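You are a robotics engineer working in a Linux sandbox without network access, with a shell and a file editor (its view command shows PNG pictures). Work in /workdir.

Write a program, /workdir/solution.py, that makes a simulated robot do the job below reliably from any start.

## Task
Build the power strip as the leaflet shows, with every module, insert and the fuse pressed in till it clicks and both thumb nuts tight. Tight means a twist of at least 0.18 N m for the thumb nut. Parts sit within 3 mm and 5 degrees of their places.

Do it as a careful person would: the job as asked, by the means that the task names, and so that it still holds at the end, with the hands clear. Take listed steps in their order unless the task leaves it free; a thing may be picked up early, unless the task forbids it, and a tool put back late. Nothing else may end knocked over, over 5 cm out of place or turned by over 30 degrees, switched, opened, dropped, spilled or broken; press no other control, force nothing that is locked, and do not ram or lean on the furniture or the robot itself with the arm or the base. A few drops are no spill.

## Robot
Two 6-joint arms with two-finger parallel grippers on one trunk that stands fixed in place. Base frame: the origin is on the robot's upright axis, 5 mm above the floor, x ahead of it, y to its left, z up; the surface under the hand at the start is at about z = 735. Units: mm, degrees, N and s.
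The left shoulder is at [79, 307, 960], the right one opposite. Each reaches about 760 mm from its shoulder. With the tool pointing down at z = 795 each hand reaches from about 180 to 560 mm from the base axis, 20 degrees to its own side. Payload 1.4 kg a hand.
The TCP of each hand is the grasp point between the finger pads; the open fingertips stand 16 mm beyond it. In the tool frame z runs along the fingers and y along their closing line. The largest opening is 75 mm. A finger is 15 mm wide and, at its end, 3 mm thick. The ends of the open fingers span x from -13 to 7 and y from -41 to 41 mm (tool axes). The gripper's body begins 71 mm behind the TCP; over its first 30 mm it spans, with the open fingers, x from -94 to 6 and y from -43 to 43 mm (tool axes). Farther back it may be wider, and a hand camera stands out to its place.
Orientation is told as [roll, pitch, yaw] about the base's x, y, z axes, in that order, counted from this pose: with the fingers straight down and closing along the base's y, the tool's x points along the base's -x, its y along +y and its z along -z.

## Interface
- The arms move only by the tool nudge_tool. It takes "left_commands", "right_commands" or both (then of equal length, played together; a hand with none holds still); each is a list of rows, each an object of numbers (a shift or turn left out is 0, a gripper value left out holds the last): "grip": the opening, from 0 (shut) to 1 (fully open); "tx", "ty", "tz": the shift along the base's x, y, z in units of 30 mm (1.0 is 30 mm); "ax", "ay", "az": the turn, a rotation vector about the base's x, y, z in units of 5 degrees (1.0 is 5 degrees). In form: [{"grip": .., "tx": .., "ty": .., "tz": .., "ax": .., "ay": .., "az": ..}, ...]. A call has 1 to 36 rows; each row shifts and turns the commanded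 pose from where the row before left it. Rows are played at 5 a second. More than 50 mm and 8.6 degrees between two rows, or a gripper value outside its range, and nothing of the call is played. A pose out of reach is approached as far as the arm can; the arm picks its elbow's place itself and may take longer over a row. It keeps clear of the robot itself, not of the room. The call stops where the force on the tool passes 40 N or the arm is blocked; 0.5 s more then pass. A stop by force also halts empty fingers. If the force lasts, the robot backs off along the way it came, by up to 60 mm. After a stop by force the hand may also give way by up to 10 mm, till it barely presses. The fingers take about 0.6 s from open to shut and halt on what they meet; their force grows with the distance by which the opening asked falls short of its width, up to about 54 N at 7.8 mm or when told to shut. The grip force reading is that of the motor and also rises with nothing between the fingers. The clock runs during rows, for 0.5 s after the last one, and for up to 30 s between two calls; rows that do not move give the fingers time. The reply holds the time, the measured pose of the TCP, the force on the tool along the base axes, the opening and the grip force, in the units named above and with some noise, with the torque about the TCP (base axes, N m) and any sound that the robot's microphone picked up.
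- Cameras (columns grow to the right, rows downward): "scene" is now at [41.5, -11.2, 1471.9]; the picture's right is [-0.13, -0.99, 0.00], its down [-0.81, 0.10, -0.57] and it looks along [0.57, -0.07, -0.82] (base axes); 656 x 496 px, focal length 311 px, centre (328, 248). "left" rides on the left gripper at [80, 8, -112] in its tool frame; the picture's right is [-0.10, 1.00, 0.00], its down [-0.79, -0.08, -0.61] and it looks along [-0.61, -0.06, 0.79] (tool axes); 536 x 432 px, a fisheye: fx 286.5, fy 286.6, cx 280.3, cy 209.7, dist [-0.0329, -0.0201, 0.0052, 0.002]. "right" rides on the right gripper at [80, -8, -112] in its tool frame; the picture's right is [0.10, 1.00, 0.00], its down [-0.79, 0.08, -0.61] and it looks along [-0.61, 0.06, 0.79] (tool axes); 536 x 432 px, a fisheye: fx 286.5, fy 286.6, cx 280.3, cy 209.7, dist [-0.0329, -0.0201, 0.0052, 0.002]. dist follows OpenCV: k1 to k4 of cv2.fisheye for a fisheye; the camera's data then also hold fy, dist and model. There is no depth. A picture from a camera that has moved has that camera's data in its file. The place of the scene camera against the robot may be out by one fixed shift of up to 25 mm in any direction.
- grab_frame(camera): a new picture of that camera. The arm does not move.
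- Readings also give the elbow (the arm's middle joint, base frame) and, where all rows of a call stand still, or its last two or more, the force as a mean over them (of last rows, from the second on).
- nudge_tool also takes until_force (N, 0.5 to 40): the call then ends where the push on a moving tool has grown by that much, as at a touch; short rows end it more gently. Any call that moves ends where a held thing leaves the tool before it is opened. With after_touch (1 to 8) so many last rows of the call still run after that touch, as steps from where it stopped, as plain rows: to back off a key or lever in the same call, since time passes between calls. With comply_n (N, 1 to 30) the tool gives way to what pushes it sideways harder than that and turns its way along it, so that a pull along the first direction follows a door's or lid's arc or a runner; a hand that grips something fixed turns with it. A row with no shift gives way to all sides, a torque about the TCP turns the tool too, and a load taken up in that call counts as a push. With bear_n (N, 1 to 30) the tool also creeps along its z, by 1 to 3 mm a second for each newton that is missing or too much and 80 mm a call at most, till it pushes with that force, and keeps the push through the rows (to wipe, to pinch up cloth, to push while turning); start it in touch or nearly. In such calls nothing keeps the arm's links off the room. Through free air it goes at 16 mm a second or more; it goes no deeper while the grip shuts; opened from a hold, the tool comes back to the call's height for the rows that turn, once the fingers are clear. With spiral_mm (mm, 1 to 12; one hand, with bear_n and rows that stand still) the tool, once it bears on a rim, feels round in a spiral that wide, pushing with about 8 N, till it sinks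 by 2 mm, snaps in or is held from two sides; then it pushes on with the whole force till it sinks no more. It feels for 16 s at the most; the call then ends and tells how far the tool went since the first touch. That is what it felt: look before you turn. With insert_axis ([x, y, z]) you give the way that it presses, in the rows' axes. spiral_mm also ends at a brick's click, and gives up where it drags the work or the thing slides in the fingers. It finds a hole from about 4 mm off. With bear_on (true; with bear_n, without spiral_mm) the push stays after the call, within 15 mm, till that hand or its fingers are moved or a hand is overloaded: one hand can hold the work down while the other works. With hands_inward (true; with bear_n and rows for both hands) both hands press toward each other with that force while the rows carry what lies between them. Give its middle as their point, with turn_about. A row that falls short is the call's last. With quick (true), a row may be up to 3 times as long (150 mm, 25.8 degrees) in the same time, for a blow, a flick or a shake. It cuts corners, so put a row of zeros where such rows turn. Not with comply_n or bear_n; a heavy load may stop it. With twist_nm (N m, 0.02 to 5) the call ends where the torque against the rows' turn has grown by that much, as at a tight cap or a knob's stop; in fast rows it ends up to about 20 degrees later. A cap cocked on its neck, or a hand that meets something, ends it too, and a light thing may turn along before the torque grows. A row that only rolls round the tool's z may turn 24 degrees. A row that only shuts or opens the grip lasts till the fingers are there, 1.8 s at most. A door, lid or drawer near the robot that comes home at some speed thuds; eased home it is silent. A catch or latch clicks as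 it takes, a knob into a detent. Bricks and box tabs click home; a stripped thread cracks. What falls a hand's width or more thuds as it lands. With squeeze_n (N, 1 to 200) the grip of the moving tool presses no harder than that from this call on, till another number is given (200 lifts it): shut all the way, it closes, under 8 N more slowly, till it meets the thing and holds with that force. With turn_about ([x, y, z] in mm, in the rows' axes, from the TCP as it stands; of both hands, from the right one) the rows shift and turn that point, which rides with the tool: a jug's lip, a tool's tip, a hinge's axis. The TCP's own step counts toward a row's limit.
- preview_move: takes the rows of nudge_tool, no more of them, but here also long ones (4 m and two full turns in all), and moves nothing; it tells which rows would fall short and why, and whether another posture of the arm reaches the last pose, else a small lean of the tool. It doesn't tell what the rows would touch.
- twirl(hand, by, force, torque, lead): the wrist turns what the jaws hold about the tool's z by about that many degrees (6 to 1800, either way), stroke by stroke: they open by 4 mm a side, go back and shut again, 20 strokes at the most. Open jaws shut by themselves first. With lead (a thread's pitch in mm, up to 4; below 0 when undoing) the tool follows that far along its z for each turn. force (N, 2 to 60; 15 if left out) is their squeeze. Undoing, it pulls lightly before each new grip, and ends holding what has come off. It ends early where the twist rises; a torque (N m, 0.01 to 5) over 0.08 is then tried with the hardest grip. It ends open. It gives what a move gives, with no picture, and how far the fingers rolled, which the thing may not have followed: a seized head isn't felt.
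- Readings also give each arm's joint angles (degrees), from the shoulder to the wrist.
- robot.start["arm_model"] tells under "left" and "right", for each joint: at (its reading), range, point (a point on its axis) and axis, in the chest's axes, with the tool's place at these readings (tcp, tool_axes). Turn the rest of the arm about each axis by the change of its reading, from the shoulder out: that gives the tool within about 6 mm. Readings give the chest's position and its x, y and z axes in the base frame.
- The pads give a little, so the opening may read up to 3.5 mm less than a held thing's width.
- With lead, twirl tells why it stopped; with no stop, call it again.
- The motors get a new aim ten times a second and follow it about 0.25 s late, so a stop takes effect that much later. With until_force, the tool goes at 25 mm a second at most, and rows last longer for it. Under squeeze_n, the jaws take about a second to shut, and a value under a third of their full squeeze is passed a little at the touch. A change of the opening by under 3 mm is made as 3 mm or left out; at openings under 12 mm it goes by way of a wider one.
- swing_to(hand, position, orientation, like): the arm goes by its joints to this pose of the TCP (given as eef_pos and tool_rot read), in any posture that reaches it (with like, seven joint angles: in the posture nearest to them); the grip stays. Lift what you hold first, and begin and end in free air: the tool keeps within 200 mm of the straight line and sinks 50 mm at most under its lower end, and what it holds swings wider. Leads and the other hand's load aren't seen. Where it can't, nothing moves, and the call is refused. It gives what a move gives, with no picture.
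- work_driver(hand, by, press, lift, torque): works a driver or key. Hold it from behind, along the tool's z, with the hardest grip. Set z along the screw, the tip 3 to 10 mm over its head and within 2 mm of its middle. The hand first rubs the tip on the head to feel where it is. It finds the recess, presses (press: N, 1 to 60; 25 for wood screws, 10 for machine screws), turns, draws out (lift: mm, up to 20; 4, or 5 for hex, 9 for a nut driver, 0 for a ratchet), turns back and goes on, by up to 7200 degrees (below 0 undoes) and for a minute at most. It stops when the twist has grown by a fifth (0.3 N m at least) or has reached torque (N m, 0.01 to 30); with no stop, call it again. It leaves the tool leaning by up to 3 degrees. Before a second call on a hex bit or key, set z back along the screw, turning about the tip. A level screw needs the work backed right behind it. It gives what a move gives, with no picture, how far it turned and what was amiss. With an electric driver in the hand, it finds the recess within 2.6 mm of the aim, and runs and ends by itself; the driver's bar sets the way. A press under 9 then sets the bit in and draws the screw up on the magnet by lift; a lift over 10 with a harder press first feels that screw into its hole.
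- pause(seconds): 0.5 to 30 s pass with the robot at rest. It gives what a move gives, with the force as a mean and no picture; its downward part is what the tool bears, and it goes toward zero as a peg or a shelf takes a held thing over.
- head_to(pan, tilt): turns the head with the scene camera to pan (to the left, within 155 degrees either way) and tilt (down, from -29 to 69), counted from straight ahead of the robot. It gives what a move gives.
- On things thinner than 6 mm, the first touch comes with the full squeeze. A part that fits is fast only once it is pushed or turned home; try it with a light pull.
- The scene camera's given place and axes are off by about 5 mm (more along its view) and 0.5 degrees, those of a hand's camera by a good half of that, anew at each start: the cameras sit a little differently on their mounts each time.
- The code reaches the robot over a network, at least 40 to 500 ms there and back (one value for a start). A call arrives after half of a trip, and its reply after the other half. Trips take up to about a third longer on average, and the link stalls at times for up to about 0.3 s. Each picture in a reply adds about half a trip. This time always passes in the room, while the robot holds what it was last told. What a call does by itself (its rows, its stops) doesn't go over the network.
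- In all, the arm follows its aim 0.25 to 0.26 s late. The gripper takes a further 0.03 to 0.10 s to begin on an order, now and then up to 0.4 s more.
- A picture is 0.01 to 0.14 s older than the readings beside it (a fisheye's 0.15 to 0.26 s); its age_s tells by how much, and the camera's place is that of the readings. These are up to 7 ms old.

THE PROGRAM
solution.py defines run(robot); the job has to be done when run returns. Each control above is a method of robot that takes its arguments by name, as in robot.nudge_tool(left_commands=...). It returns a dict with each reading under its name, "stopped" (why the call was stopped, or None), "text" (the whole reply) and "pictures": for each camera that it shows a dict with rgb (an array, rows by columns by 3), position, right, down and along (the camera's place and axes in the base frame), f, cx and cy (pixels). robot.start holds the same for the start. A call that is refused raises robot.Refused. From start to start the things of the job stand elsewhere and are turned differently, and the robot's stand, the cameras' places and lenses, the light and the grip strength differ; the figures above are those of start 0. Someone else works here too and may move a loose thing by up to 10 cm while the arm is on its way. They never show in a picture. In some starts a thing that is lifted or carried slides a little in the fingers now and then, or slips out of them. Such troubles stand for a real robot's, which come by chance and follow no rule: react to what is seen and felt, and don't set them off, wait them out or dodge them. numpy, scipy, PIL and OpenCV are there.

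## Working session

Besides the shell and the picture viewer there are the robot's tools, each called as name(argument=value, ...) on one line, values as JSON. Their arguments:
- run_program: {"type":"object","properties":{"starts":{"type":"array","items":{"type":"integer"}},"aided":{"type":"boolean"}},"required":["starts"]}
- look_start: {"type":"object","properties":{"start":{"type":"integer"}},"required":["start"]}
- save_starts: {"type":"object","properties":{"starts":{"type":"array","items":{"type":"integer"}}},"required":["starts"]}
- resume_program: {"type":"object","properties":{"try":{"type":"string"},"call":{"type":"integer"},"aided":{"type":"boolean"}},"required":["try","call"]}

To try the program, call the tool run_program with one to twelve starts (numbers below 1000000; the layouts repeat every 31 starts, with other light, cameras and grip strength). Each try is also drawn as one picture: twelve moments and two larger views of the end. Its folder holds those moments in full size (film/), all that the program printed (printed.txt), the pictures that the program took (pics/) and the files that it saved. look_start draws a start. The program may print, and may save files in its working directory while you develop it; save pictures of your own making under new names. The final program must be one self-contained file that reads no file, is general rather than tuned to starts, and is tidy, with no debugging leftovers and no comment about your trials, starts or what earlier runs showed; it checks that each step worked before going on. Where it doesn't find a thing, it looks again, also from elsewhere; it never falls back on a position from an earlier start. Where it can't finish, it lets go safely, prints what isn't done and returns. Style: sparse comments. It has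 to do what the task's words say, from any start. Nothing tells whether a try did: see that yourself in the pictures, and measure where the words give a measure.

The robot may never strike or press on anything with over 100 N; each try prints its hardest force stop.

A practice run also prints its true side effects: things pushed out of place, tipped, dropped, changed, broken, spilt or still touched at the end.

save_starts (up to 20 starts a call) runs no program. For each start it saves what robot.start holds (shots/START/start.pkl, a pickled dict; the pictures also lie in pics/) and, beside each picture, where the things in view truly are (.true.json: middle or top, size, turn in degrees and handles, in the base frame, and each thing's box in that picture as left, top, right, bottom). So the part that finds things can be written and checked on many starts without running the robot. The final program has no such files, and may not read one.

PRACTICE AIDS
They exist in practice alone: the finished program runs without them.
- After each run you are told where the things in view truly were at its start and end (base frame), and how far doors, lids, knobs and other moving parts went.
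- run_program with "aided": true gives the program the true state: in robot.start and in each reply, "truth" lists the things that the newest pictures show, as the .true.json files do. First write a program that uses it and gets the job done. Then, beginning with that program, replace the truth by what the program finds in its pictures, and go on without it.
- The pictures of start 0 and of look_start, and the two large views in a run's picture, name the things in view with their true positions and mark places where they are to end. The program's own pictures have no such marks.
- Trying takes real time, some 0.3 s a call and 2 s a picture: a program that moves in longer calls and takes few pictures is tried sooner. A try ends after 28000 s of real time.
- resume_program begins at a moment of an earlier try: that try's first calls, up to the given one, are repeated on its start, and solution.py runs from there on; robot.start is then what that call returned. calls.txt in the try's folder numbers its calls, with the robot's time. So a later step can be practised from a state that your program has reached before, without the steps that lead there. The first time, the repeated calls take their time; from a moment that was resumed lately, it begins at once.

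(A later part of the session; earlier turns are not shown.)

run_program(starts=[266,267,268,269,270,271,272,273,275,276,288,312])

```text
start 266: the program ran to its end; ended at 2069 s after 801 calls; force stops 0; side effects: none; picture: runs/074_start266/film.png
truly, at the start (base frame, mm): module channel middle [482.0, 112.0, 764.0], turned -98.0 degrees; end block middle [583.0, 232.0, 752.0], turned -165.0 degrees; end block middle [255.0, 93.0, 752.0], turned -48.0 degrees; strip cover middle [344.0, 152.0, 747.0], turned -101.0 degrees; fuse module middle [364.0, -358.0, 755.0], turned 172.0 degrees; mains module middle [495.0, 379.0, 755.0], turned 174.0 degrees; mains module middle [641.0, -245.0, 755.0], turned -2.0 degrees; mains module middle [484.0, -173.0, 755.0], turned -82.0 degrees; charger module middle [608.0, 397.0, 755.0], turned 4.0 degrees; data module middle [285.0, 465.0, 755.0], turned 160.0 degrees; data insert middle [385.0, 361.0, 744.0], turned -51.0 degrees; data insert middle [390.0, 514.0, 744.0], turned -8.0 degrees; fuse carrier middle [577.0, -197.0, 745.0], turned -25.0 degrees; thumb nut middle [449.0, 329.0, 744.0], turned 158.0 degrees; thumb nut middle [304.0, -115.0, 744.0], turned -92.0 degrees; visiting cards middle [260.0, -445.0, 747.0], turned -2.0 degrees
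truly, at the end (base frame, mm): module channel middle [481.0, 112.0, 764.0], turned -98.0 degrees; end block middle [459.0, -42.0, 757.0], turned 82.0 degrees; strip cover middle [481.0, 111.0, 767.0], turned -98.0 degrees; fuse module middle [497.0, 226.0, 760.0], turned 82.0 degrees; mains module middle [491.0, 180.0, 760.0], turned 82.0 degrees; mains module middle [484.0, 134.0, 761.0], turned 82.0 degrees; mains module middle [478.0, 89.0, 760.0], turned -98.0 degrees; charger module middle [471.0, 43.0, 761.0], turned -98.0 degrees; data module middle [465.0, -3.0, 760.0], turned -98.0 degrees; data insert middle [467.0, 8.0, 776.0], turned -99.0 degrees; data insert middle [463.0, -13.0, 776.0], turned -98.0 degrees; fuse carrier middle [497.0, 226.0, 774.0], turned 70.0 degrees; thumb nut middle [503.0, 266.0, 784.0], turned 68.0 degrees; thumb nut middle [460.0, -43.0, 784.0], turned -149.0 degrees; visiting cards middle [260.0, -445.0, 747.0], turned -2.0 degrees; paper clips middle [393.0, -468.0, 758.0], turned -18.0 degrees
The power strip is built.

start 267: the program ran to its end; ended at 2486 s after 946 calls; force stops 0; side effects: none; picture: runs/074_start267/film.png
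truly, at the start (base frame, mm): module channel middle [501.0, 73.0, 768.0], turned -84.0 degrees; end block middle [437.0, 388.0, 755.0], turned -64.0 degrees; end block middle [350.0, -150.0, 755.0], turned 110.0 degrees; strip cover middle [386.0, 138.0, 750.0], turned 92.0 degrees; fuse module middle [309.0, -53.0, 758.0], turned 131.0 degrees; mains module middle [507.0, 398.0, 758.0], turned 0.0 degrees; mains module middle [447.0, -393.0, 758.0], turned 104.0 degrees; mains module middle [593.0, -248.0, 758.0], turned -58.0 degrees; charger module middle [556.0, 245.0, 758.0], turned -85.0 degrees; data module middle [481.0, 482.0, 758.0], turned 63.0 degrees; data insert middle [343.0, 422.0, 747.0], turned 137.0 degrees; data insert middle [281.0, 132.0, 747.0], turned -77.0 degrees; fuse carrier middle [510.0, -175.0, 748.0], turned -78.0 degrees; thumb nut middle [279.0, 285.0, 748.0], turned 89.0 degrees; thumb nut middle [588.0, -37.0, 748.0], turned 178.0 degrees; visiting cards middle [424.0, -498.0, 750.0], turned 12.0 degrees
truly, at the end (base frame, mm): module channel middle [500.0, 72.0, 768.0], turned -85.0 degrees; end block middle [515.0, -92.0, 761.0], turned -84.0 degrees; strip cover middle [500.0, 72.0, 771.0], turned 95.0 degrees; fuse module middle [489.0, 194.0, 764.0], turned 96.0 degrees; mains module middle [493.0, 145.0, 764.0], turned -85.0 degrees; mains module middle [498.0, 97.0, 765.0], turned -85.0 degrees; mains module middle [502.0, 48.0, 765.0], turned 96.0 degrees; charger module middle [507.0, -1.0, 765.0], turned -85.0 degrees; data module middle [511.0, -49.0, 764.0], turned -85.0 degrees; data insert middle [510.0, -38.0, 781.0], turned -85.0 degrees; data insert middle [512.0, -60.0, 781.0], turned -85.0 degrees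; fuse carrier middle [489.0, 194.0, 779.0], turned -142.0 degrees; thumb nut middle [485.0, 237.0, 789.0], turned 174.0 degrees; thumb nut middle [515.0, -92.0, 789.0], turned 26.0 degrees; visiting cards middle [424.0, -498.0, 750.0], turned 12.0 degrees; fuse block middle [398.0, -299.0, 750.0], turned -84.0 degrees
white module: the white module isn't where it should be
The power strip is built.

start 268: the program ran to its end; ended at 2042 s after 874 calls; force stops 0; side effects: none; picture: runs/074_start268/film.png
truly, at the start (base frame, mm): module channel middle [495.0, -53.0, 759.0], turned 82.0 degrees; end block middle [684.0, 296.0, 747.0], turned 70.0 degrees; end block middle [285.0, -138.0, 747.0], turned 150.0 degrees; strip cover middle [395.0, 18.0, 742.0], turned -102.0 degrees; fuse module middle [405.0, -496.0, 750.0], turned -54.0 degrees; mains module middle [552.0, 387.0, 750.0], turned 93.0 degrees; mains module middle [675.0, -390.0, 750.0], turned -81.0 degrees; mains module middle [394.0, -296.0, 750.0], turned -123.0 degrees; charger module middle [561.0, 219.0, 750.0], turned -176.0 degrees; data module middle [344.0, 161.0, 750.0], turned -39.0 degrees; data insert middle [496.0, 193.0, 740.0], turned -6.0 degrees; data insert middle [465.0, 356.0, 740.0], turned -6.0 degrees; fuse carrier middle [252.0, -288.0, 740.0], turned 104.0 degrees; thumb nut middle [362.0, -184.0, 740.0], turned -46.0 degrees; thumb nut middle [337.0, 30.0, 740.0], turned 66.0 degrees; fuse block middle [316.0, -375.0, 753.0], turned -102.0 degrees
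truly, at the end (base frame, mm): module channel middle [494.0, -54.0, 759.0], turned 82.0 degrees; end block middle [515.0, 100.0, 752.0], turned 82.0 degrees; end block middle [474.0, -207.0, 752.0], turned 82.0 degrees; strip cover middle [495.0, -54.0, 762.0], turned -98.0 degrees; fuse module middle [479.0, -167.0, 755.0], turned 82.0 degrees; mains module middle [497.0, -31.0, 755.0], turned -98.0 degrees; mains module middle [491.0, -76.0, 755.0], turned -98.0 degrees; mains module middle [485.0, -122.0, 755.0], turned -98.0 degrees; charger module middle [504.0, 15.0, 755.0], turned 82.0 degrees; data module middle [510.0, 60.0, 755.0], turned 82.0 degrees; data insert middle [508.0, 49.0, 771.0], turned 82.0 degrees; data insert middle [511.0, 70.0, 771.0], turned 82.0 degrees; fuse carrier middle [479.0, -167.0, 769.0], turned 123.0 degrees; thumb nut middle [474.0, -207.0, 779.0], turned -146.0 degrees; thumb nut middle [515.0, 100.0, 779.0], turned 55.0 degrees; visiting cards middle [279.0, -572.0, 743.0], turned -6.0 degrees
The power strip is built.

start 269: the program ran to its end; ended at 1992 s after 862 calls; force stops 0; side effects: none; picture: runs/074_start269/film.png
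truly, at the start (base frame, mm): module channel middle [489.0, 98.0, 762.0], turned 95.0 degrees; end block middle [291.0, 515.0, 750.0], turned 69.0 degrees; end block middle [320.0, -188.0, 750.0], turned -139.0 degrees; strip cover middle [367.0, 61.0, 746.0], turned -82.0 degrees; fuse module middle [504.0, -184.0, 753.0], turned -2.0 degrees; mains module middle [265.0, 355.0, 753.0], turned -78.0 degrees; mains module middle [315.0, -54.0, 753.0], turned 115.0 degrees; mains module middle [441.0, -322.0, 753.0], turned 176.0 degrees; charger module middle [301.0, 286.0, 753.0], turned 175.0 degrees; data module middle [412.0, 339.0, 753.0], turned 144.0 degrees; data insert middle [357.0, 415.0, 743.0], turned -99.0 degrees; data insert middle [519.0, 526.0, 743.0], turned 164.0 degrees; fuse carrier middle [520.0, -267.0, 744.0], turned 23.0 degrees; thumb nut middle [480.0, 342.0, 743.0], turned 11.0 degrees; thumb nut middle [387.0, -178.0, 743.0], turned 179.0 degrees; fuse block middle [356.0, -262.0, 745.0], turned -81.0 degrees
truly, at the end (base frame, mm): module channel middle [487.0, 98.0, 762.0], turned 95.0 degrees; end block middle [474.0, 253.0, 756.0], turned 94.0 degrees; end block middle [500.0, -57.0, 756.0], turned 95.0 degrees; strip cover middle [487.0, 97.0, 765.0], turned -85.0 degrees; fuse module middle [496.0, -18.0, 759.0], turned 95.0 degrees; mains module middle [492.0, 29.0, 759.0], turned -85.0 degrees; mains module middle [489.0, 75.0, 759.0], turned 95.0 degrees; mains module middle [485.0, 121.0, 759.0], turned 95.0 degrees; charger module middle [481.0, 167.0, 759.0], turned -85.0 degrees; data module middle [477.0, 213.0, 759.0], turned 95.0 degrees; data insert middle [478.0, 203.0, 775.0], turned 95.0 degrees; data insert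 middle [476.0, 224.0, 775.0], turned 95.0 degrees; fuse carrier middle [496.0, -18.0, 772.0], turned -97.0 degrees; thumb nut middle [474.0, 254.0, 783.0], turned 127.0 degrees; thumb nut middle [500.0, -58.0, 783.0], turned 21.0 degrees; visiting cards middle [391.0, -459.0, 746.0], turned -165.0 degrees
white module: the white module isn't where it should be
The power strip is built.

start 270: the program ran to its end; ended at 2134 s after 759 calls; force stops 0; side effects: none; picture: runs/074_start270/film.png
truly, at the start (base frame, mm): module channel middle [482.0, 122.0, 777.0], turned -92.0 degrees; end block middle [272.0, 253.0, 763.0], turned -129.0 degrees; end block middle [320.0, -156.0, 763.0], turned 38.0 degrees; strip cover middle [352.0, 116.0, 758.0], turned -94.0 degrees; fuse module middle [580.0, -142.0, 766.0], turned -176.0 degrees; mains module middle [337.0, 555.0, 766.0], turned 97.0 degrees; mains module middle [446.0, -197.0, 766.0], turned 156.0 degrees; mains module middle [617.0, -262.0, 766.0], turned -145.0 degrees; charger module middle [570.0, 494.0, 766.0], turned -131.0 degrees; data module middle [414.0, 399.0, 766.0], turned 77.0 degrees; data insert middle [287.0, 394.0, 755.0], turned -75.0 degrees; data insert middle [414.0, 265.0, 755.0], turned 89.0 degrees; fuse carrier middle [563.0, -67.0, 756.0], turned -39.0 degrees; thumb nut middle [347.0, 373.0, 755.0], turned 119.0 degrees; thumb nut middle [454.0, -116.0, 755.0], turned 52.0 degrees; visiting cards middle [332.0, -434.0, 757.0], turned 4.0 degrees
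truly, at the end (base frame, mm): module channel middle [481.0, 122.0, 777.0], turned -91.0 degrees; end block middle [477.0, -51.0, 770.0], turned 88.0 degrees; strip cover middle [481.0, 123.0, 780.0], turned -92.0 degrees; fuse module middle [484.0, 250.0, 773.0], turned 89.0 degrees; mains module middle [483.0, 199.0, 773.0], turned 89.0 degrees; mains module middle [482.0, 148.0, 774.0], turned 88.0 degrees; mains module middle [481.0, 97.0, 773.0], turned -92.0 degrees; charger module middle [479.0, 46.0, 773.0], turned 88.0 degrees; data module middle [478.0, -6.0, 773.0], turned -92.0 degrees; data insert middle [478.0, 6.0, 791.0], turned -91.0 degrees; data insert middle [478.0, -17.0, 791.0], turned -92.0 degrees; fuse carrier middle [484.0, 250.0, 788.0], turned -103.0 degrees; thumb nut middle [485.0, 295.0, 799.0], turned -1.0 degrees; thumb nut middle [477.0, -50.0, 799.0], turned -83.0 degrees; visiting cards middle [332.0, -434.0, 757.0], turned 4.0 degrees; welcome box lid flap middle [414.0, -559.0, 749.0], turned to 0.0 degrees (shut 90.0, open 0.0)
truly, parts that move: welcome box lid flap turns from 90 (shut) to 0 (open) degrees: 0 at the start, 0 to 0 on the way, 0 at the end
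white module: the left arm stopped short: stopped in row 9 (left hand): the held thing left the tool; the commanded pose is now the measured one
nut: the fingers don't get round the nut
The power strip is built.

start 271: the program ran to its end; ended at 2745 s after 1050 calls; force stops 1, the hardest at 40 N; side effects: none; picture: runs/074_start271/film.png
truly, at the start (base frame, mm): module channel middle [542.0, -154.0, 768.0], turned -101.0 degrees; end block middle [704.0, 269.0, 756.0], turned 62.0 degrees; end block middle [411.0, -563.0, 756.0], turned 157.0 degrees; strip cover middle [437.0, -13.0, 751.0], turned 73.0 degrees; fuse module middle [609.0, -328.0, 759.0], turned 56.0 degrees; mains module middle [588.0, 176.0, 759.0], turned -171.0 degrees; mains module middle [478.0, -459.0, 759.0], turned 35.0 degrees; mains module middle [680.0, -420.0, 759.0], turned 86.0 degrees; charger module middle [408.0, 225.0, 759.0], turned -137.0 degrees; data module middle [479.0, 341.0, 759.0], turned -15.0 degrees; data insert middle [366.0, 94.0, 748.0], turned 77.0 degrees; data insert middle [582.0, 71.0, 748.0], turned -177.0 degrees; fuse carrier middle [339.0, -279.0, 749.0], turned -78.0 degrees; thumb nut middle [509.0, 255.0, 748.0], turned -137.0 degrees; thumb nut middle [346.0, 9.0, 748.0], turned -75.0 degrees; fuse block middle [352.0, -454.0, 751.0], turned -100.0 degrees
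truly, at the end (base frame, mm): module channel middle [532.0, -151.0, 768.0], turned -100.0 degrees; end block middle [506.0, -310.0, 762.0], turned -99.0 degrees; strip cover middle [532.0, -151.0, 771.0], turned 80.0 degrees; fuse module middle [552.0, -34.0, 765.0], turned 80.0 degrees; mains module middle [528.0, -175.0, 765.0], turned 80.0 degrees; mains module middle [536.0, -128.0, 765.0], turned 80.0 degrees; mains module middle [544.0, -81.0, 765.0], turned -100.0 degrees; charger module middle [521.0, -222.0, 765.0], turned -99.0 degrees; data module middle [513.0, -269.0, 765.0], turned -100.0 degrees; data insert middle [514.0, -258.0, 781.0], turned -100.0 degrees; data insert middle [511.0, -280.0, 781.0], turned -100.0 degrees; fuse carrier middle [552.0, -34.0, 779.0], turned 128.0 degrees; thumb nut middle [506.0, -310.0, 789.0], turned 135.0 degrees; thumb nut middle [559.0, 8.0, 789.0], turned 129.0 degrees; fuse block middle [352.0, -454.0, 751.0], turned -100.0 degrees; visiting cards middle [323.0, -652.0, 752.0], turned -4.0 degrees
charger: the charger lies otherwise than planned
The power strip is built.

start 272: the program ran to its end; ended at 3242 s after 1038 calls; force stops 0; side effects: none; picture: runs/074_start272/film.png
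truly, at the start (base frame, mm): module channel middle [575.0, -37.0, 767.0], turned -96.0 degrees; end block middle [624.0, 311.0, 754.0], turned 79.0 degrees; end block middle [780.0, -224.0, 754.0], turned -73.0 degrees; strip cover middle [458.0, -43.0, 750.0], turned -94.0 degrees; fuse module middle [579.0, -313.0, 757.0], turned 51.0 degrees; mains module middle [444.0, 406.0, 757.0], turned -41.0 degrees; mains module middle [497.0, -426.0, 757.0], turned 37.0 degrees; mains module middle [393.0, -459.0, 757.0], turned -35.0 degrees; charger module middle [393.0, 202.0, 757.0], turned 51.0 degrees; data module middle [584.0, 225.0, 757.0], turned -163.0 degrees; data insert middle [661.0, 413.0, 747.0], turned 37.0 degrees; data insert middle [515.0, 197.0, 747.0], turned -125.0 degrees; fuse carrier middle [364.0, -94.0, 747.0], turned 120.0 degrees; thumb nut middle [362.0, 123.0, 747.0], turned -68.0 degrees; thumb nut middle [403.0, -290.0, 747.0], turned 106.0 degrees; fuse block middle [408.0, -359.0, 749.0], turned -93.0 degrees
truly, at the end (base frame, mm): module channel middle [563.0, -32.0, 767.0], turned -90.0 degrees; end block middle [563.0, -198.0, 760.0], turned -90.0 degrees; strip cover middle [563.0, -32.0, 770.0], turned -90.0 degrees; fuse module middle [563.0, 90.0, 763.0], turned 90.0 degrees; mains module middle [563.0, 41.0, 763.0], turned -90.0 degrees; mains module middle [563.0, -8.0, 764.0], turned 90.0 degrees; mains module middle [563.0, -57.0, 764.0], turned 90.0 degrees; charger module middle [563.0, -106.0, 764.0], turned 90.0 degrees; data module middle [563.0, -155.0, 763.0], turned -90.0 degrees; data insert middle [563.0, -143.0, 780.0], turned -91.0 degrees; data insert middle [563.0, -166.0, 780.0], turned -90.0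 degrees; fuse carrier middle [563.0, 90.0, 778.0], turned -123.0 degrees; thumb nut middle [564.0, 132.0, 788.0], turned -56.0 degrees; thumb nut middle [563.0, -197.0, 788.0], turned -144.0 degrees; visiting cards middle [402.0, -559.0, 749.0], turned 3.0 degrees; fuse block middle [408.0, -359.0, 749.0], turned -93.0 degrees
data module: the right arm stopped short: stopped in row 9 (right hand): the held thing left the tool; the commanded pose is now the measured one
end block: the end block isn't where it should be
The power strip is built.

start 273: the program ran to its end; ended at 1960 s after 756 calls; force stops 1, the hardest at 40 N; side effects: none; picture: runs/074_start273/film.png
truly, at the start (base frame, mm): module channel middle [425.0, -28.0, 759.0], turned -90.0 degrees; end block middle [519.0, 354.0, 747.0], turned -167.0 degrees; end block middle [360.0, -440.0, 747.0], turned -178.0 degrees; strip cover middle [321.0, -117.0, 742.0], turned -87.0 degrees; fuse module middle [509.0, -350.0, 750.0], turned 14.0 degrees; mains module middle [208.0, 291.0, 750.0], turned -103.0 degrees; mains module middle [697.0, -295.0, 750.0], turned 158.0 degrees; mains module middle [427.0, -369.0, 750.0], turned -31.0 degrees; charger module middle [430.0, 409.0, 750.0], turned -4.0 degrees; data module middle [287.0, 397.0, 750.0], turned 68.0 degrees; data insert middle [386.0, 254.0, 740.0], turned 93.0 degrees; data insert middle [353.0, 186.0, 740.0], turned 18.0 degrees; fuse carrier middle [260.0, -328.0, 740.0], turned 37.0 degrees; thumb nut middle [202.0, 46.0, 740.0], turned -34.0 degrees; thumb nut middle [248.0, -113.0, 740.0], turned 20.0 degrees; fuse block middle [337.0, -357.0, 742.0], turned -84.0 degrees
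truly, at the end (base frame, mm): module channel middle [427.0, -28.0, 759.0], turned -91.0 degrees; end block middle [423.0, -188.0, 753.0], turned 89.0 degrees; strip cover middle [427.0, -28.0, 763.0], turned -91.0 degrees; fuse module middle [429.0, 90.0, 756.0], turned 89.0 degrees; mains module middle [426.0, -52.0, 756.0], turned -91.0 degrees; mains module middle [427.0, -5.0, 756.0], turned -91.0 degrees; mains module middle [428.0, 43.0, 756.0], turned 89.0 degrees; charger module middle [425.0, -99.0, 756.0], turned -91.0 degrees; data module middle [424.0, -147.0, 756.0], turned -91.0 degrees; data insert middle [425.0, -136.0, 773.0], turned -91.0 degrees; data insert middle [424.0, -158.0, 773.0], turned -92.0 degrees; fuse carrier middle [429.0, 90.0, 770.0], turned 131.0 degrees; thumb nut middle [424.0, -188.0, 780.0], turned 31.0 degrees; thumb nut middle [429.0, 132.0, 780.0], turned -152.0 degrees; visiting cards middle [363.0, -555.0, 742.0], turned 12.0 degrees; fuse block middle [337.0, -357.0, 742.0], turned -84.0 degrees
red module: the red module isn't where it should be
blue insert: the blue insert isn't where it should be
yellow insert: the yellow insert isn't where it should be
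The power strip is built.

start 275: the program ran to its end; ended at 2384 s after 804 calls; force stops 0; side effects: none; picture: runs/074_start275/film.png
truly, at the start (base frame, mm): module channel middle [445.0, 143.0, 768.0], turned 82.0 degrees; end block middle [285.0, 434.0, 754.0], turned -106.0 degrees; end block middle [214.0, 27.0, 754.0], turned 29.0 degrees; strip cover middle [294.0, 193.0, 750.0], turned -92.0 degrees; fuse module middle [260.0, -56.0, 758.0], turned 132.0 degrees; mains module middle [673.0, 326.0, 758.0], turned -86.0 degrees; mains module middle [265.0, -275.0, 758.0], turned 98.0 degrees; mains module middle [433.0, -111.0, 758.0], turned 149.0 degrees; charger module middle [513.0, 564.0, 758.0], turned -128.0 degrees; data module middle [484.0, 420.0, 758.0], turned 3.0 degrees; data insert middle [288.0, 513.0, 746.0], turned -52.0 degrees; data insert middle [412.0, 452.0, 746.0], turned 118.0 degrees; fuse carrier middle [541.0, -106.0, 747.0], turned -11.0 degrees; thumb nut middle [256.0, -142.0, 747.0], turned 100.0 degrees; thumb nut middle [545.0, 132.0, 747.0], turned -46.0 degrees; fuse block middle [299.0, -204.0, 762.0], turned -92.0 degrees
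truly, at the end (base frame, mm): module channel middle [444.0, 143.0, 768.0], turned 83.0 degrees; end block middle [422.0, -26.0, 761.0], turned 82.0 degrees; strip cover middle [444.0, 142.0, 771.0], turned -97.0 degrees; fuse module middle [428.0, 18.0, 764.0], turned 82.0 degrees; mains module middle [448.0, 168.0, 764.0], turned -97.0 degrees; mains module middle [441.0, 118.0, 764.0], turned -98.0 degrees; mains module middle [434.0, 68.0, 764.0], turned 82.0 degrees; charger module middle [454.0, 218.0, 764.0], turned -97.0 degrees; data module middle [461.0, 268.0, 764.0], turned 83.0 degrees; data insert middle [459.0, 257.0, 782.0], turned 82.0 degrees; data insert middle [462.0, 280.0, 782.0], turned 82.0 degrees; fuse carrier middle [428.0, 18.0, 779.0], turned 157.0 degrees; thumb nut middle [422.0, -26.0, 790.0], turned -69.0 degrees; thumb nut middle [466.0, 312.0, 790.0], turned -75.0 degrees; visiting cards middle [296.0, -404.0, 749.0], turned 4.0 degrees; welcome box lid flap middle [375.0, -530.0, 740.0], turned to 0.0 degrees (shut 90.0, open 0.0)
truly, parts that move: welcome box lid flap turns from 90 (shut) to 0 (open) degrees: 0 at the start, 0 to 0 on the way, 0 at the end
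fuse module: the left arm stopped short: stopped in row 4 (left hand): the held thing left the tool; the commanded pose is now the measured one
The power strip is built.

start 276: the program ran to its end; ended at 2263 s after 820 calls; force stops 0; side effects: none; picture: runs/074_start276/film.png
truly, at the start (base frame, mm): module channel middle [482.0, -48.0, 768.0], turned -96.0 degrees; end block middle [509.0, 220.0, 756.0], turned 97.0 degrees; end block middle [589.0, -407.0, 756.0], turned 41.0 degrees; strip cover middle [372.0, -90.0, 751.0], turned -97.0 degrees; fuse module middle [510.0, -573.0, 759.0], turned -119.0 degrees; mains module middle [334.0, 213.0, 759.0], turned -19.0 degrees; mains module middle [465.0, -355.0, 759.0], turned 34.0 degrees; mains module middle [325.0, -320.0, 759.0], turned 147.0 degrees; charger module middle [669.0, 216.0, 759.0], turned 46.0 degrees; data module middle [398.0, 276.0, 759.0], turned 66.0 degrees; data insert middle [582.0, 243.0, 749.0], turned -69.0 degrees; data insert middle [421.0, 172.0, 749.0], turned -179.0 degrees; fuse carrier middle [417.0, -274.0, 749.0], turned -97.0 degrees; thumb nut middle [603.0, 37.0, 749.0], turned -153.0 degrees; thumb nut middle [394.0, -332.0, 749.0], turned 176.0 degrees; visiting cards middle [293.0, -609.0, 751.0], turned -3.0 degrees
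truly, at the end (base frame, mm): module channel middle [482.0, -48.0, 768.0], turned -96.0 degrees; end block middle [464.0, -203.0, 762.0], turned 83.0 degrees; strip cover middle [482.0, -48.0, 771.0], turned -97.0 degrees; fuse module middle [495.0, 68.0, 765.0], turned 84.0 degrees; mains module middle [479.0, -71.0, 765.0], turned -96.0 degrees; mains module middle [484.0, -25.0, 765.0], turned 83.0 degrees; mains module middle [489.0, 21.0, 765.0], turned -97.0 degrees; charger module middle [474.0, -117.0, 765.0], turned 84.0 degrees; data module middle [469.0, -163.0, 765.0], turned -97.0 degrees; data insert middle [470.0, -152.0, 781.0], turned -97.0 degrees; data insert middle [467.0, -174.0, 781.0], turned -97.0 degrees; fuse carrier middle [495.0, 68.0, 778.0], turned 72.0 degrees; thumb nut middle [499.0, 108.0, 788.0], turned -169.0 degrees; thumb nut middle [464.0, -203.0, 788.0], turned -99.0 degrees; fuse block middle [318.0, -411.0, 751.0], turned -99.0 degrees; visiting cards middle [293.0, -609.0, 751.0], turned -3.0 degrees
fuse module: the right arm stopped short: stopped in row 6 (right hand): the held thing left the tool; the commanded pose is now the measured one
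The power strip is built.

start 288: the program ran to its end; ended at 1858 s after 727 calls; force stops 0; side effects: none; picture: runs/074_start288/film.png
truly, at the start (base frame, mm): module channel middle [463.0, 35.0, 757.0], turned -86.0 degrees; end block middle [642.0, 371.0, 746.0], turned 149.0 degrees; end block middle [280.0, -379.0, 746.0], turned -177.0 degrees; strip cover middle [324.0, -68.0, 741.0], turned -91.0 degrees; fuse module middle [565.0, -100.0, 748.0], turned -165.0 degrees; mains module middle [337.0, 425.0, 748.0], turned -94.0 degrees; mains module middle [589.0, -205.0, 748.0], turned 16.0 degrees; mains module middle [501.0, -349.0, 748.0], turned 104.0 degrees; charger module middle [266.0, 289.0, 748.0], turned 167.0 degrees; data module middle [543.0, 93.0, 748.0], turned -148.0 degrees; data insert middle [535.0, 157.0, 739.0], turned -10.0 degrees; data insert middle [207.0, 330.0, 739.0], turned 89.0 degrees; fuse carrier middle [402.0, -48.0, 739.0], turned 4.0 degrees; thumb nut middle [566.0, -38.0, 739.0], turned 104.0 degrees; thumb nut middle [408.0, -210.0, 739.0], turned 20.0 degrees; fuse block middle [350.0, -334.0, 752.0], turned -86.0 degrees
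truly, at the end (base frame, mm): module channel middle [464.0, 36.0, 757.0], turned -88.0 degrees; end block middle [470.0, -114.0, 751.0], turned 92.0 degrees; strip cover middle [464.0, 36.0, 760.0], turned -88.0 degrees; fuse module middle [460.0, 147.0, 754.0], turned -88.0 degrees; mains module middle [462.0, 103.0, 754.0], turned 92.0 degrees; mains module middle [463.0, 58.0, 754.0], turned 92.0 degrees; mains module middle [465.0, 14.0, 754.0], turned -88.0 degrees; charger module middle [467.0, -31.0, 754.0], turned 92.0 degrees; data module middle [469.0, -75.0, 754.0], turned -87.0 degrees; data insert middle [468.0, -65.0, 769.0], turned -88.0 degrees; data insert middle [469.0, -85.0, 769.0], turned -87.0 degrees; fuse carrier middle [460.0, 147.0, 767.0], turned 156.0 degrees; thumb nut middle [458.0, 186.0, 777.0], turned 66.0 degrees; thumb nut middle [470.0, -114.0, 777.0], turned 75.0 degrees; visiting cards middle [370.0, -533.0, 742.0], turned 10.0 degrees; fuse block middle [350.0, -334.0, 752.0], turned -86.0 degrees
The power strip is built.

start 312: the program ran to its end; ended at 1934 s after 711 calls; force stops 0; side effects: none; picture: runs/074_start312/film.png
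truly, at the start (base frame, mm): module channel middle [435.0, -65.0, 763.0], turned -92.0 degrees; end block middle [237.0, -70.0, 750.0], turned -121.0 degrees; end block middle [520.0, -215.0, 750.0], turned 8.0 degrees; strip cover middle [334.0, -71.0, 745.0], turned -92.0 degrees; fuse module middle [379.0, -460.0, 753.0], turned 89.0 degrees; mains module middle [416.0, 206.0, 753.0], turned 113.0 degrees; mains module middle [381.0, -365.0, 753.0], turned -127.0 degrees; mains module middle [574.0, -387.0, 753.0], turned -44.0 degrees; charger module middle [498.0, 366.0, 753.0], turned 141.0 degrees; data module middle [389.0, 335.0, 753.0], turned -58.0 degrees; data insert middle [520.0, 107.0, 741.0], turned -79.0 degrees; data insert middle [601.0, 238.0, 741.0], turned 22.0 degrees; fuse carrier middle [239.0, -279.0, 742.0], turned 123.0 degrees; thumb nut middle [513.0, -74.0, 741.0], turned 145.0 degrees; thumb nut middle [250.0, -221.0, 741.0], turned -104.0 degrees; fuse block middle [287.0, -398.0, 744.0], turned -93.0 degrees
truly, at the end (base frame, mm): module channel middle [432.0, -64.0, 763.0], turned -93.0 degrees; end block middle [422.0, -239.0, 756.0], turned 86.0 degrees; strip cover middle [432.0, -64.0, 766.0], turned -93.0 degrees; fuse module middle [439.0, 65.0, 759.0], turned -94.0 degrees; mains module middle [436.0, 14.0, 759.0], turned 87.0 degrees; mains module middle [434.0, -38.0, 759.0], turned -93.0 degrees; mains module middle [431.0, -90.0, 759.0], turned 87.0 degrees; charger module middle [428.0, -141.0, 759.0], turned 87.0 degrees; data module middle [425.0, -193.0, 759.0], turned -93.0 degrees; data insert middle [425.0, -181.0, 777.0], turned -93.0 degrees; data insert middle [424.0, -205.0, 777.0], turned -93.0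 degrees; fuse carrier middle [439.0, 65.0, 774.0], turned 173.0 degrees; thumb nut middle [422.0, -238.0, 786.0], turned 175.0 degrees; thumb nut middle [442.0, 111.0, 786.0], turned 83.0 degrees; fuse block middle [287.0, -398.0, 744.0], turned -93.0 degrees; visiting cards middle [283.0, -598.0, 744.0], turned 3.0 degrees
The power strip is built.
```

```bash
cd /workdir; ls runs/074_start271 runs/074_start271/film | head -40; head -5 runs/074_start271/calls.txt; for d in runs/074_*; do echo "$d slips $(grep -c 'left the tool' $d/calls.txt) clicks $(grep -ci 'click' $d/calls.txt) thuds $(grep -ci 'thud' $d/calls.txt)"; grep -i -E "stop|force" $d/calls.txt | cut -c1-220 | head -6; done
```

```text
runs/074_start271:
calls.txt
film
film.png
pics
printed.txt
solution.py

runs/074_start271/film:
00_0s.png
01_69s.png
02_141s.png
03_248s.png
04_382s.png
05_615s.png
06_985s.png
07_1217s.png
08_1502s.png
09_1867s.png
10_2302s.png
11_2745s.png
1 1.8 s nudge_tool
2 2.6 s swing_to
3 5.0 s nudge_tool
4 5.8 s swing_to
5 7.1 s head_to
runs/074_start266 slips 0 clicks 0 thuds 0
runs/074_start267 slips 0 clicks 0 thuds 0
runs/074_start268 slips 0 clicks 0 thuds 0
runs/074_start269 slips 0 clicks 0 thuds 0
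runs/074_start270 slips 0 clicks 0 thuds 0
runs/074_start271 slips 0 clicks 0 thuds 0
runs/074_start272 slips 0 clicks 0 thuds 0
runs/074_start273 slips 0 clicks 0 thuds 0
runs/074_start275 slips 0 clicks 0 thuds 0
runs/074_start276 slips 0 clicks 0 thuds 0
runs/074_start288 slips 0 clicks 0 thuds 0
runs/074_start312 slips 0 clicks 0 thuds 0
```

View /workdir/runs/074_start271/film.png

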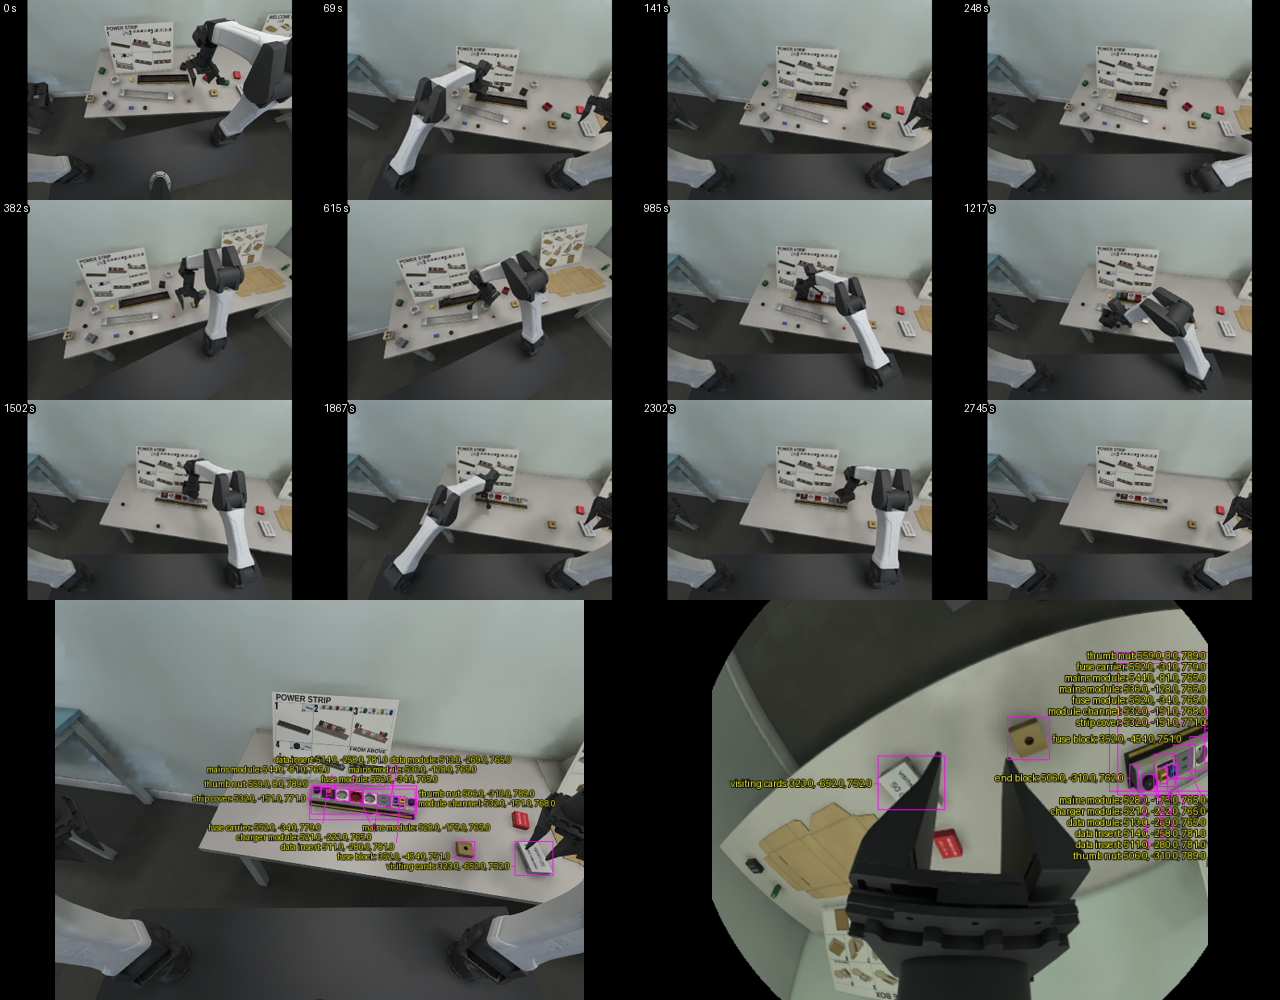

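```bash
cd /workdir && export OMP_NUM_THREADS=1 && ls runs/074_start266/pics | tail -4 && cat > /tmp/m2.py <<'E'
import glob,numpy as np
from PIL import Image,ImageDraw
T=[]
for d in sorted(glob.glob('/workdir/runs/074_*')):
    f=[p for p in glob.glob(d+'/pics/*.png') if 'scene' not in p]
    f=max(f,key=lambda p:int(p.split('/')[-1].split('_')[0]))
    im=Image.open(f).convert('RGB').crop((30,0,510,380)); ImageDraw.Draw(im).text((4,4),d[-3:]+' '+f.split('/')[-1],fill=(255,255,0)); T.append(np.array(im))
Image.fromarray(np.vstack([np.hstack(T[i:i+4]) for i in (0,4,8)])).save('/tmp/b.png')
E
python3 /tmp/m2.py; cmp solution.py runs/074_start312/solution.py && echo "final = tested"; grep -n -E "^(import|from) |open\(|pickle|truth|print\(|\.save|imwrite" solution.py; echo; grep -n "#" solution.py | grep -v -- "-----" | sed 's/.*#/#/' | head -120
```

```text
841_right.json
841_right.png
854_left.json
854_left.png
final = tested
2:import contextlib
3:import itertools
4:from dataclasses import dataclass
6:import cv2
7:import numpy as np
8:from scipy import ndimage
9:from scipy.linalg import block_diag
10:from scipy.spatial import ConvexHull
11:from scipy.spatial.transform import Rotation
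2111:                print(f"{seat.kind}: {trouble}")
2352:        print(f"Giving up: {trouble}")
2355:    print("Not done: " + ", ".join(undone) if undone else "The power strip is built.")

# Rough colours under a light in which the table is grey 130. None: the brightness can't be foreseen.
# often not to be told apart
# Each part has its origin under its middle. On the strip x runs from the fuse to the data module,
# and the yellow stripe lies towards -y.
# it is the same either way up
# nearer things lie in the hand's shadow
# on the channel, little but its hole stands out
# how many edge points should show
# how many were found
# inverse covariance of a step of the pose, from the picture alone
# what else speaks for it, in edge points
# N m per degree between a joint and its aim
# how far a hand keeps off the trunk; the robot wants more in some postures
# the robot takes shifts in tenths of a millimetre
# What sets an arm's true joint angles apart from its readings, each with its usual value and deviation.
# the most by which the base's flaw shows in a joint
# degrees per N m
# the base's flaw tends to make up for the zeros
# the ways in which a part can move between the fingers
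# on the table
# and on other things
# pose on its carrier
# an arm, another part, or None for the table
# it may lie the other way round
# it may lean on something
# where a part seemed to lie but wasn't there at the next look
# sizes are a little off
# so few edges would fit almost any tilt
# the sides that show look alike
# Ranges of hue, saturation and brightness, with the table as white of brightness 1.
# these can look much like the table around them
# mirroring hides some edges
# height from which a hand looks and comes straight down
# by how much the open fingers are wider than what they take
# the least opening through which a hand's camera looks
# how far the fingertips reach past the point that they hold
# the camera has neither end near it
# the tool's pose in the part's frame
# where the part goes
# fitting a part wants a steep view and an arm that isn't stretched
# degrees that each joint has to slide to arrive exactly
# where a hand's camera sees best, in the tool frame
# where a missing part of each kind was last had or glimpsed
# the kinds of which a part has slipped from the fingers
# the kind sought in each search that found nothing
# the grasps already tried in this step
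# the robot keeps clear of itself by the opening that it has
# a part that is farther from a hand's camera can only be glimpsed
# what shows in and round it is its shadow
# only between the parts is there table for sure
# how far a part may be off between the fingers
# it may as well have toppled between the fingers
# lying in the open, it is best made out afresh
# that may well be the part itself or its shadow
# near the table's edge or behind a board
# the cover is hooked inside its frame
# small parts roll
# how far a part may be off in its seat
# along x and y, about z
# N m, well over what counts as tight, as the reading is rough
# where the part first meets a rim
# where it has surely entered
# where the fingers may leave it
# the force with which it is put in
# it comes in at this slant along the channel, to keep off its neighbour
# what the twist read while a nut ran freely
# how often the fingers have landed on something instead of round the nut
# drawing down the second nut can ease the first
# the part may lie loose on the channel
# it tips in the fingers, so its going in can't be told by feel alone
# open fingers keep off the inserts
# whatever it is, the hands still have to let go
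```

View /tmp/b.png

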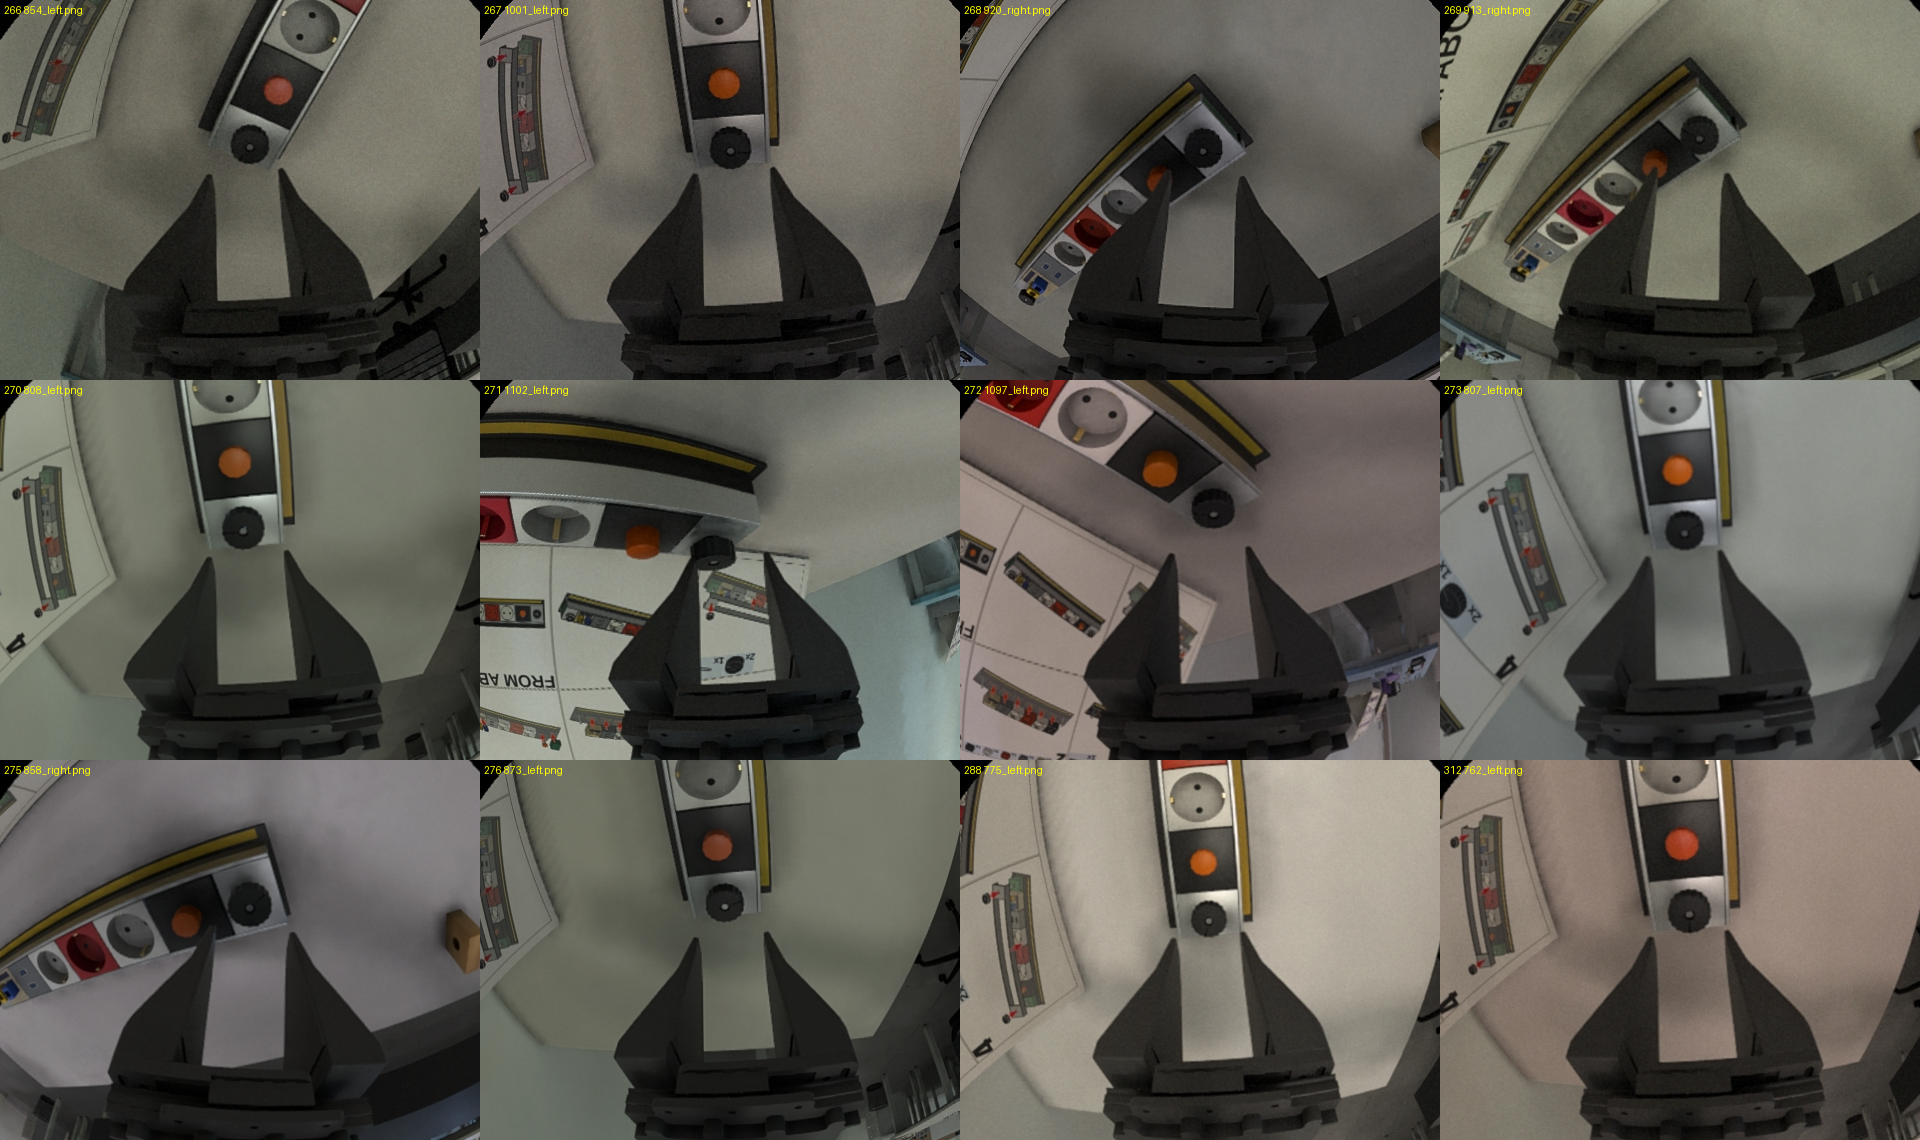

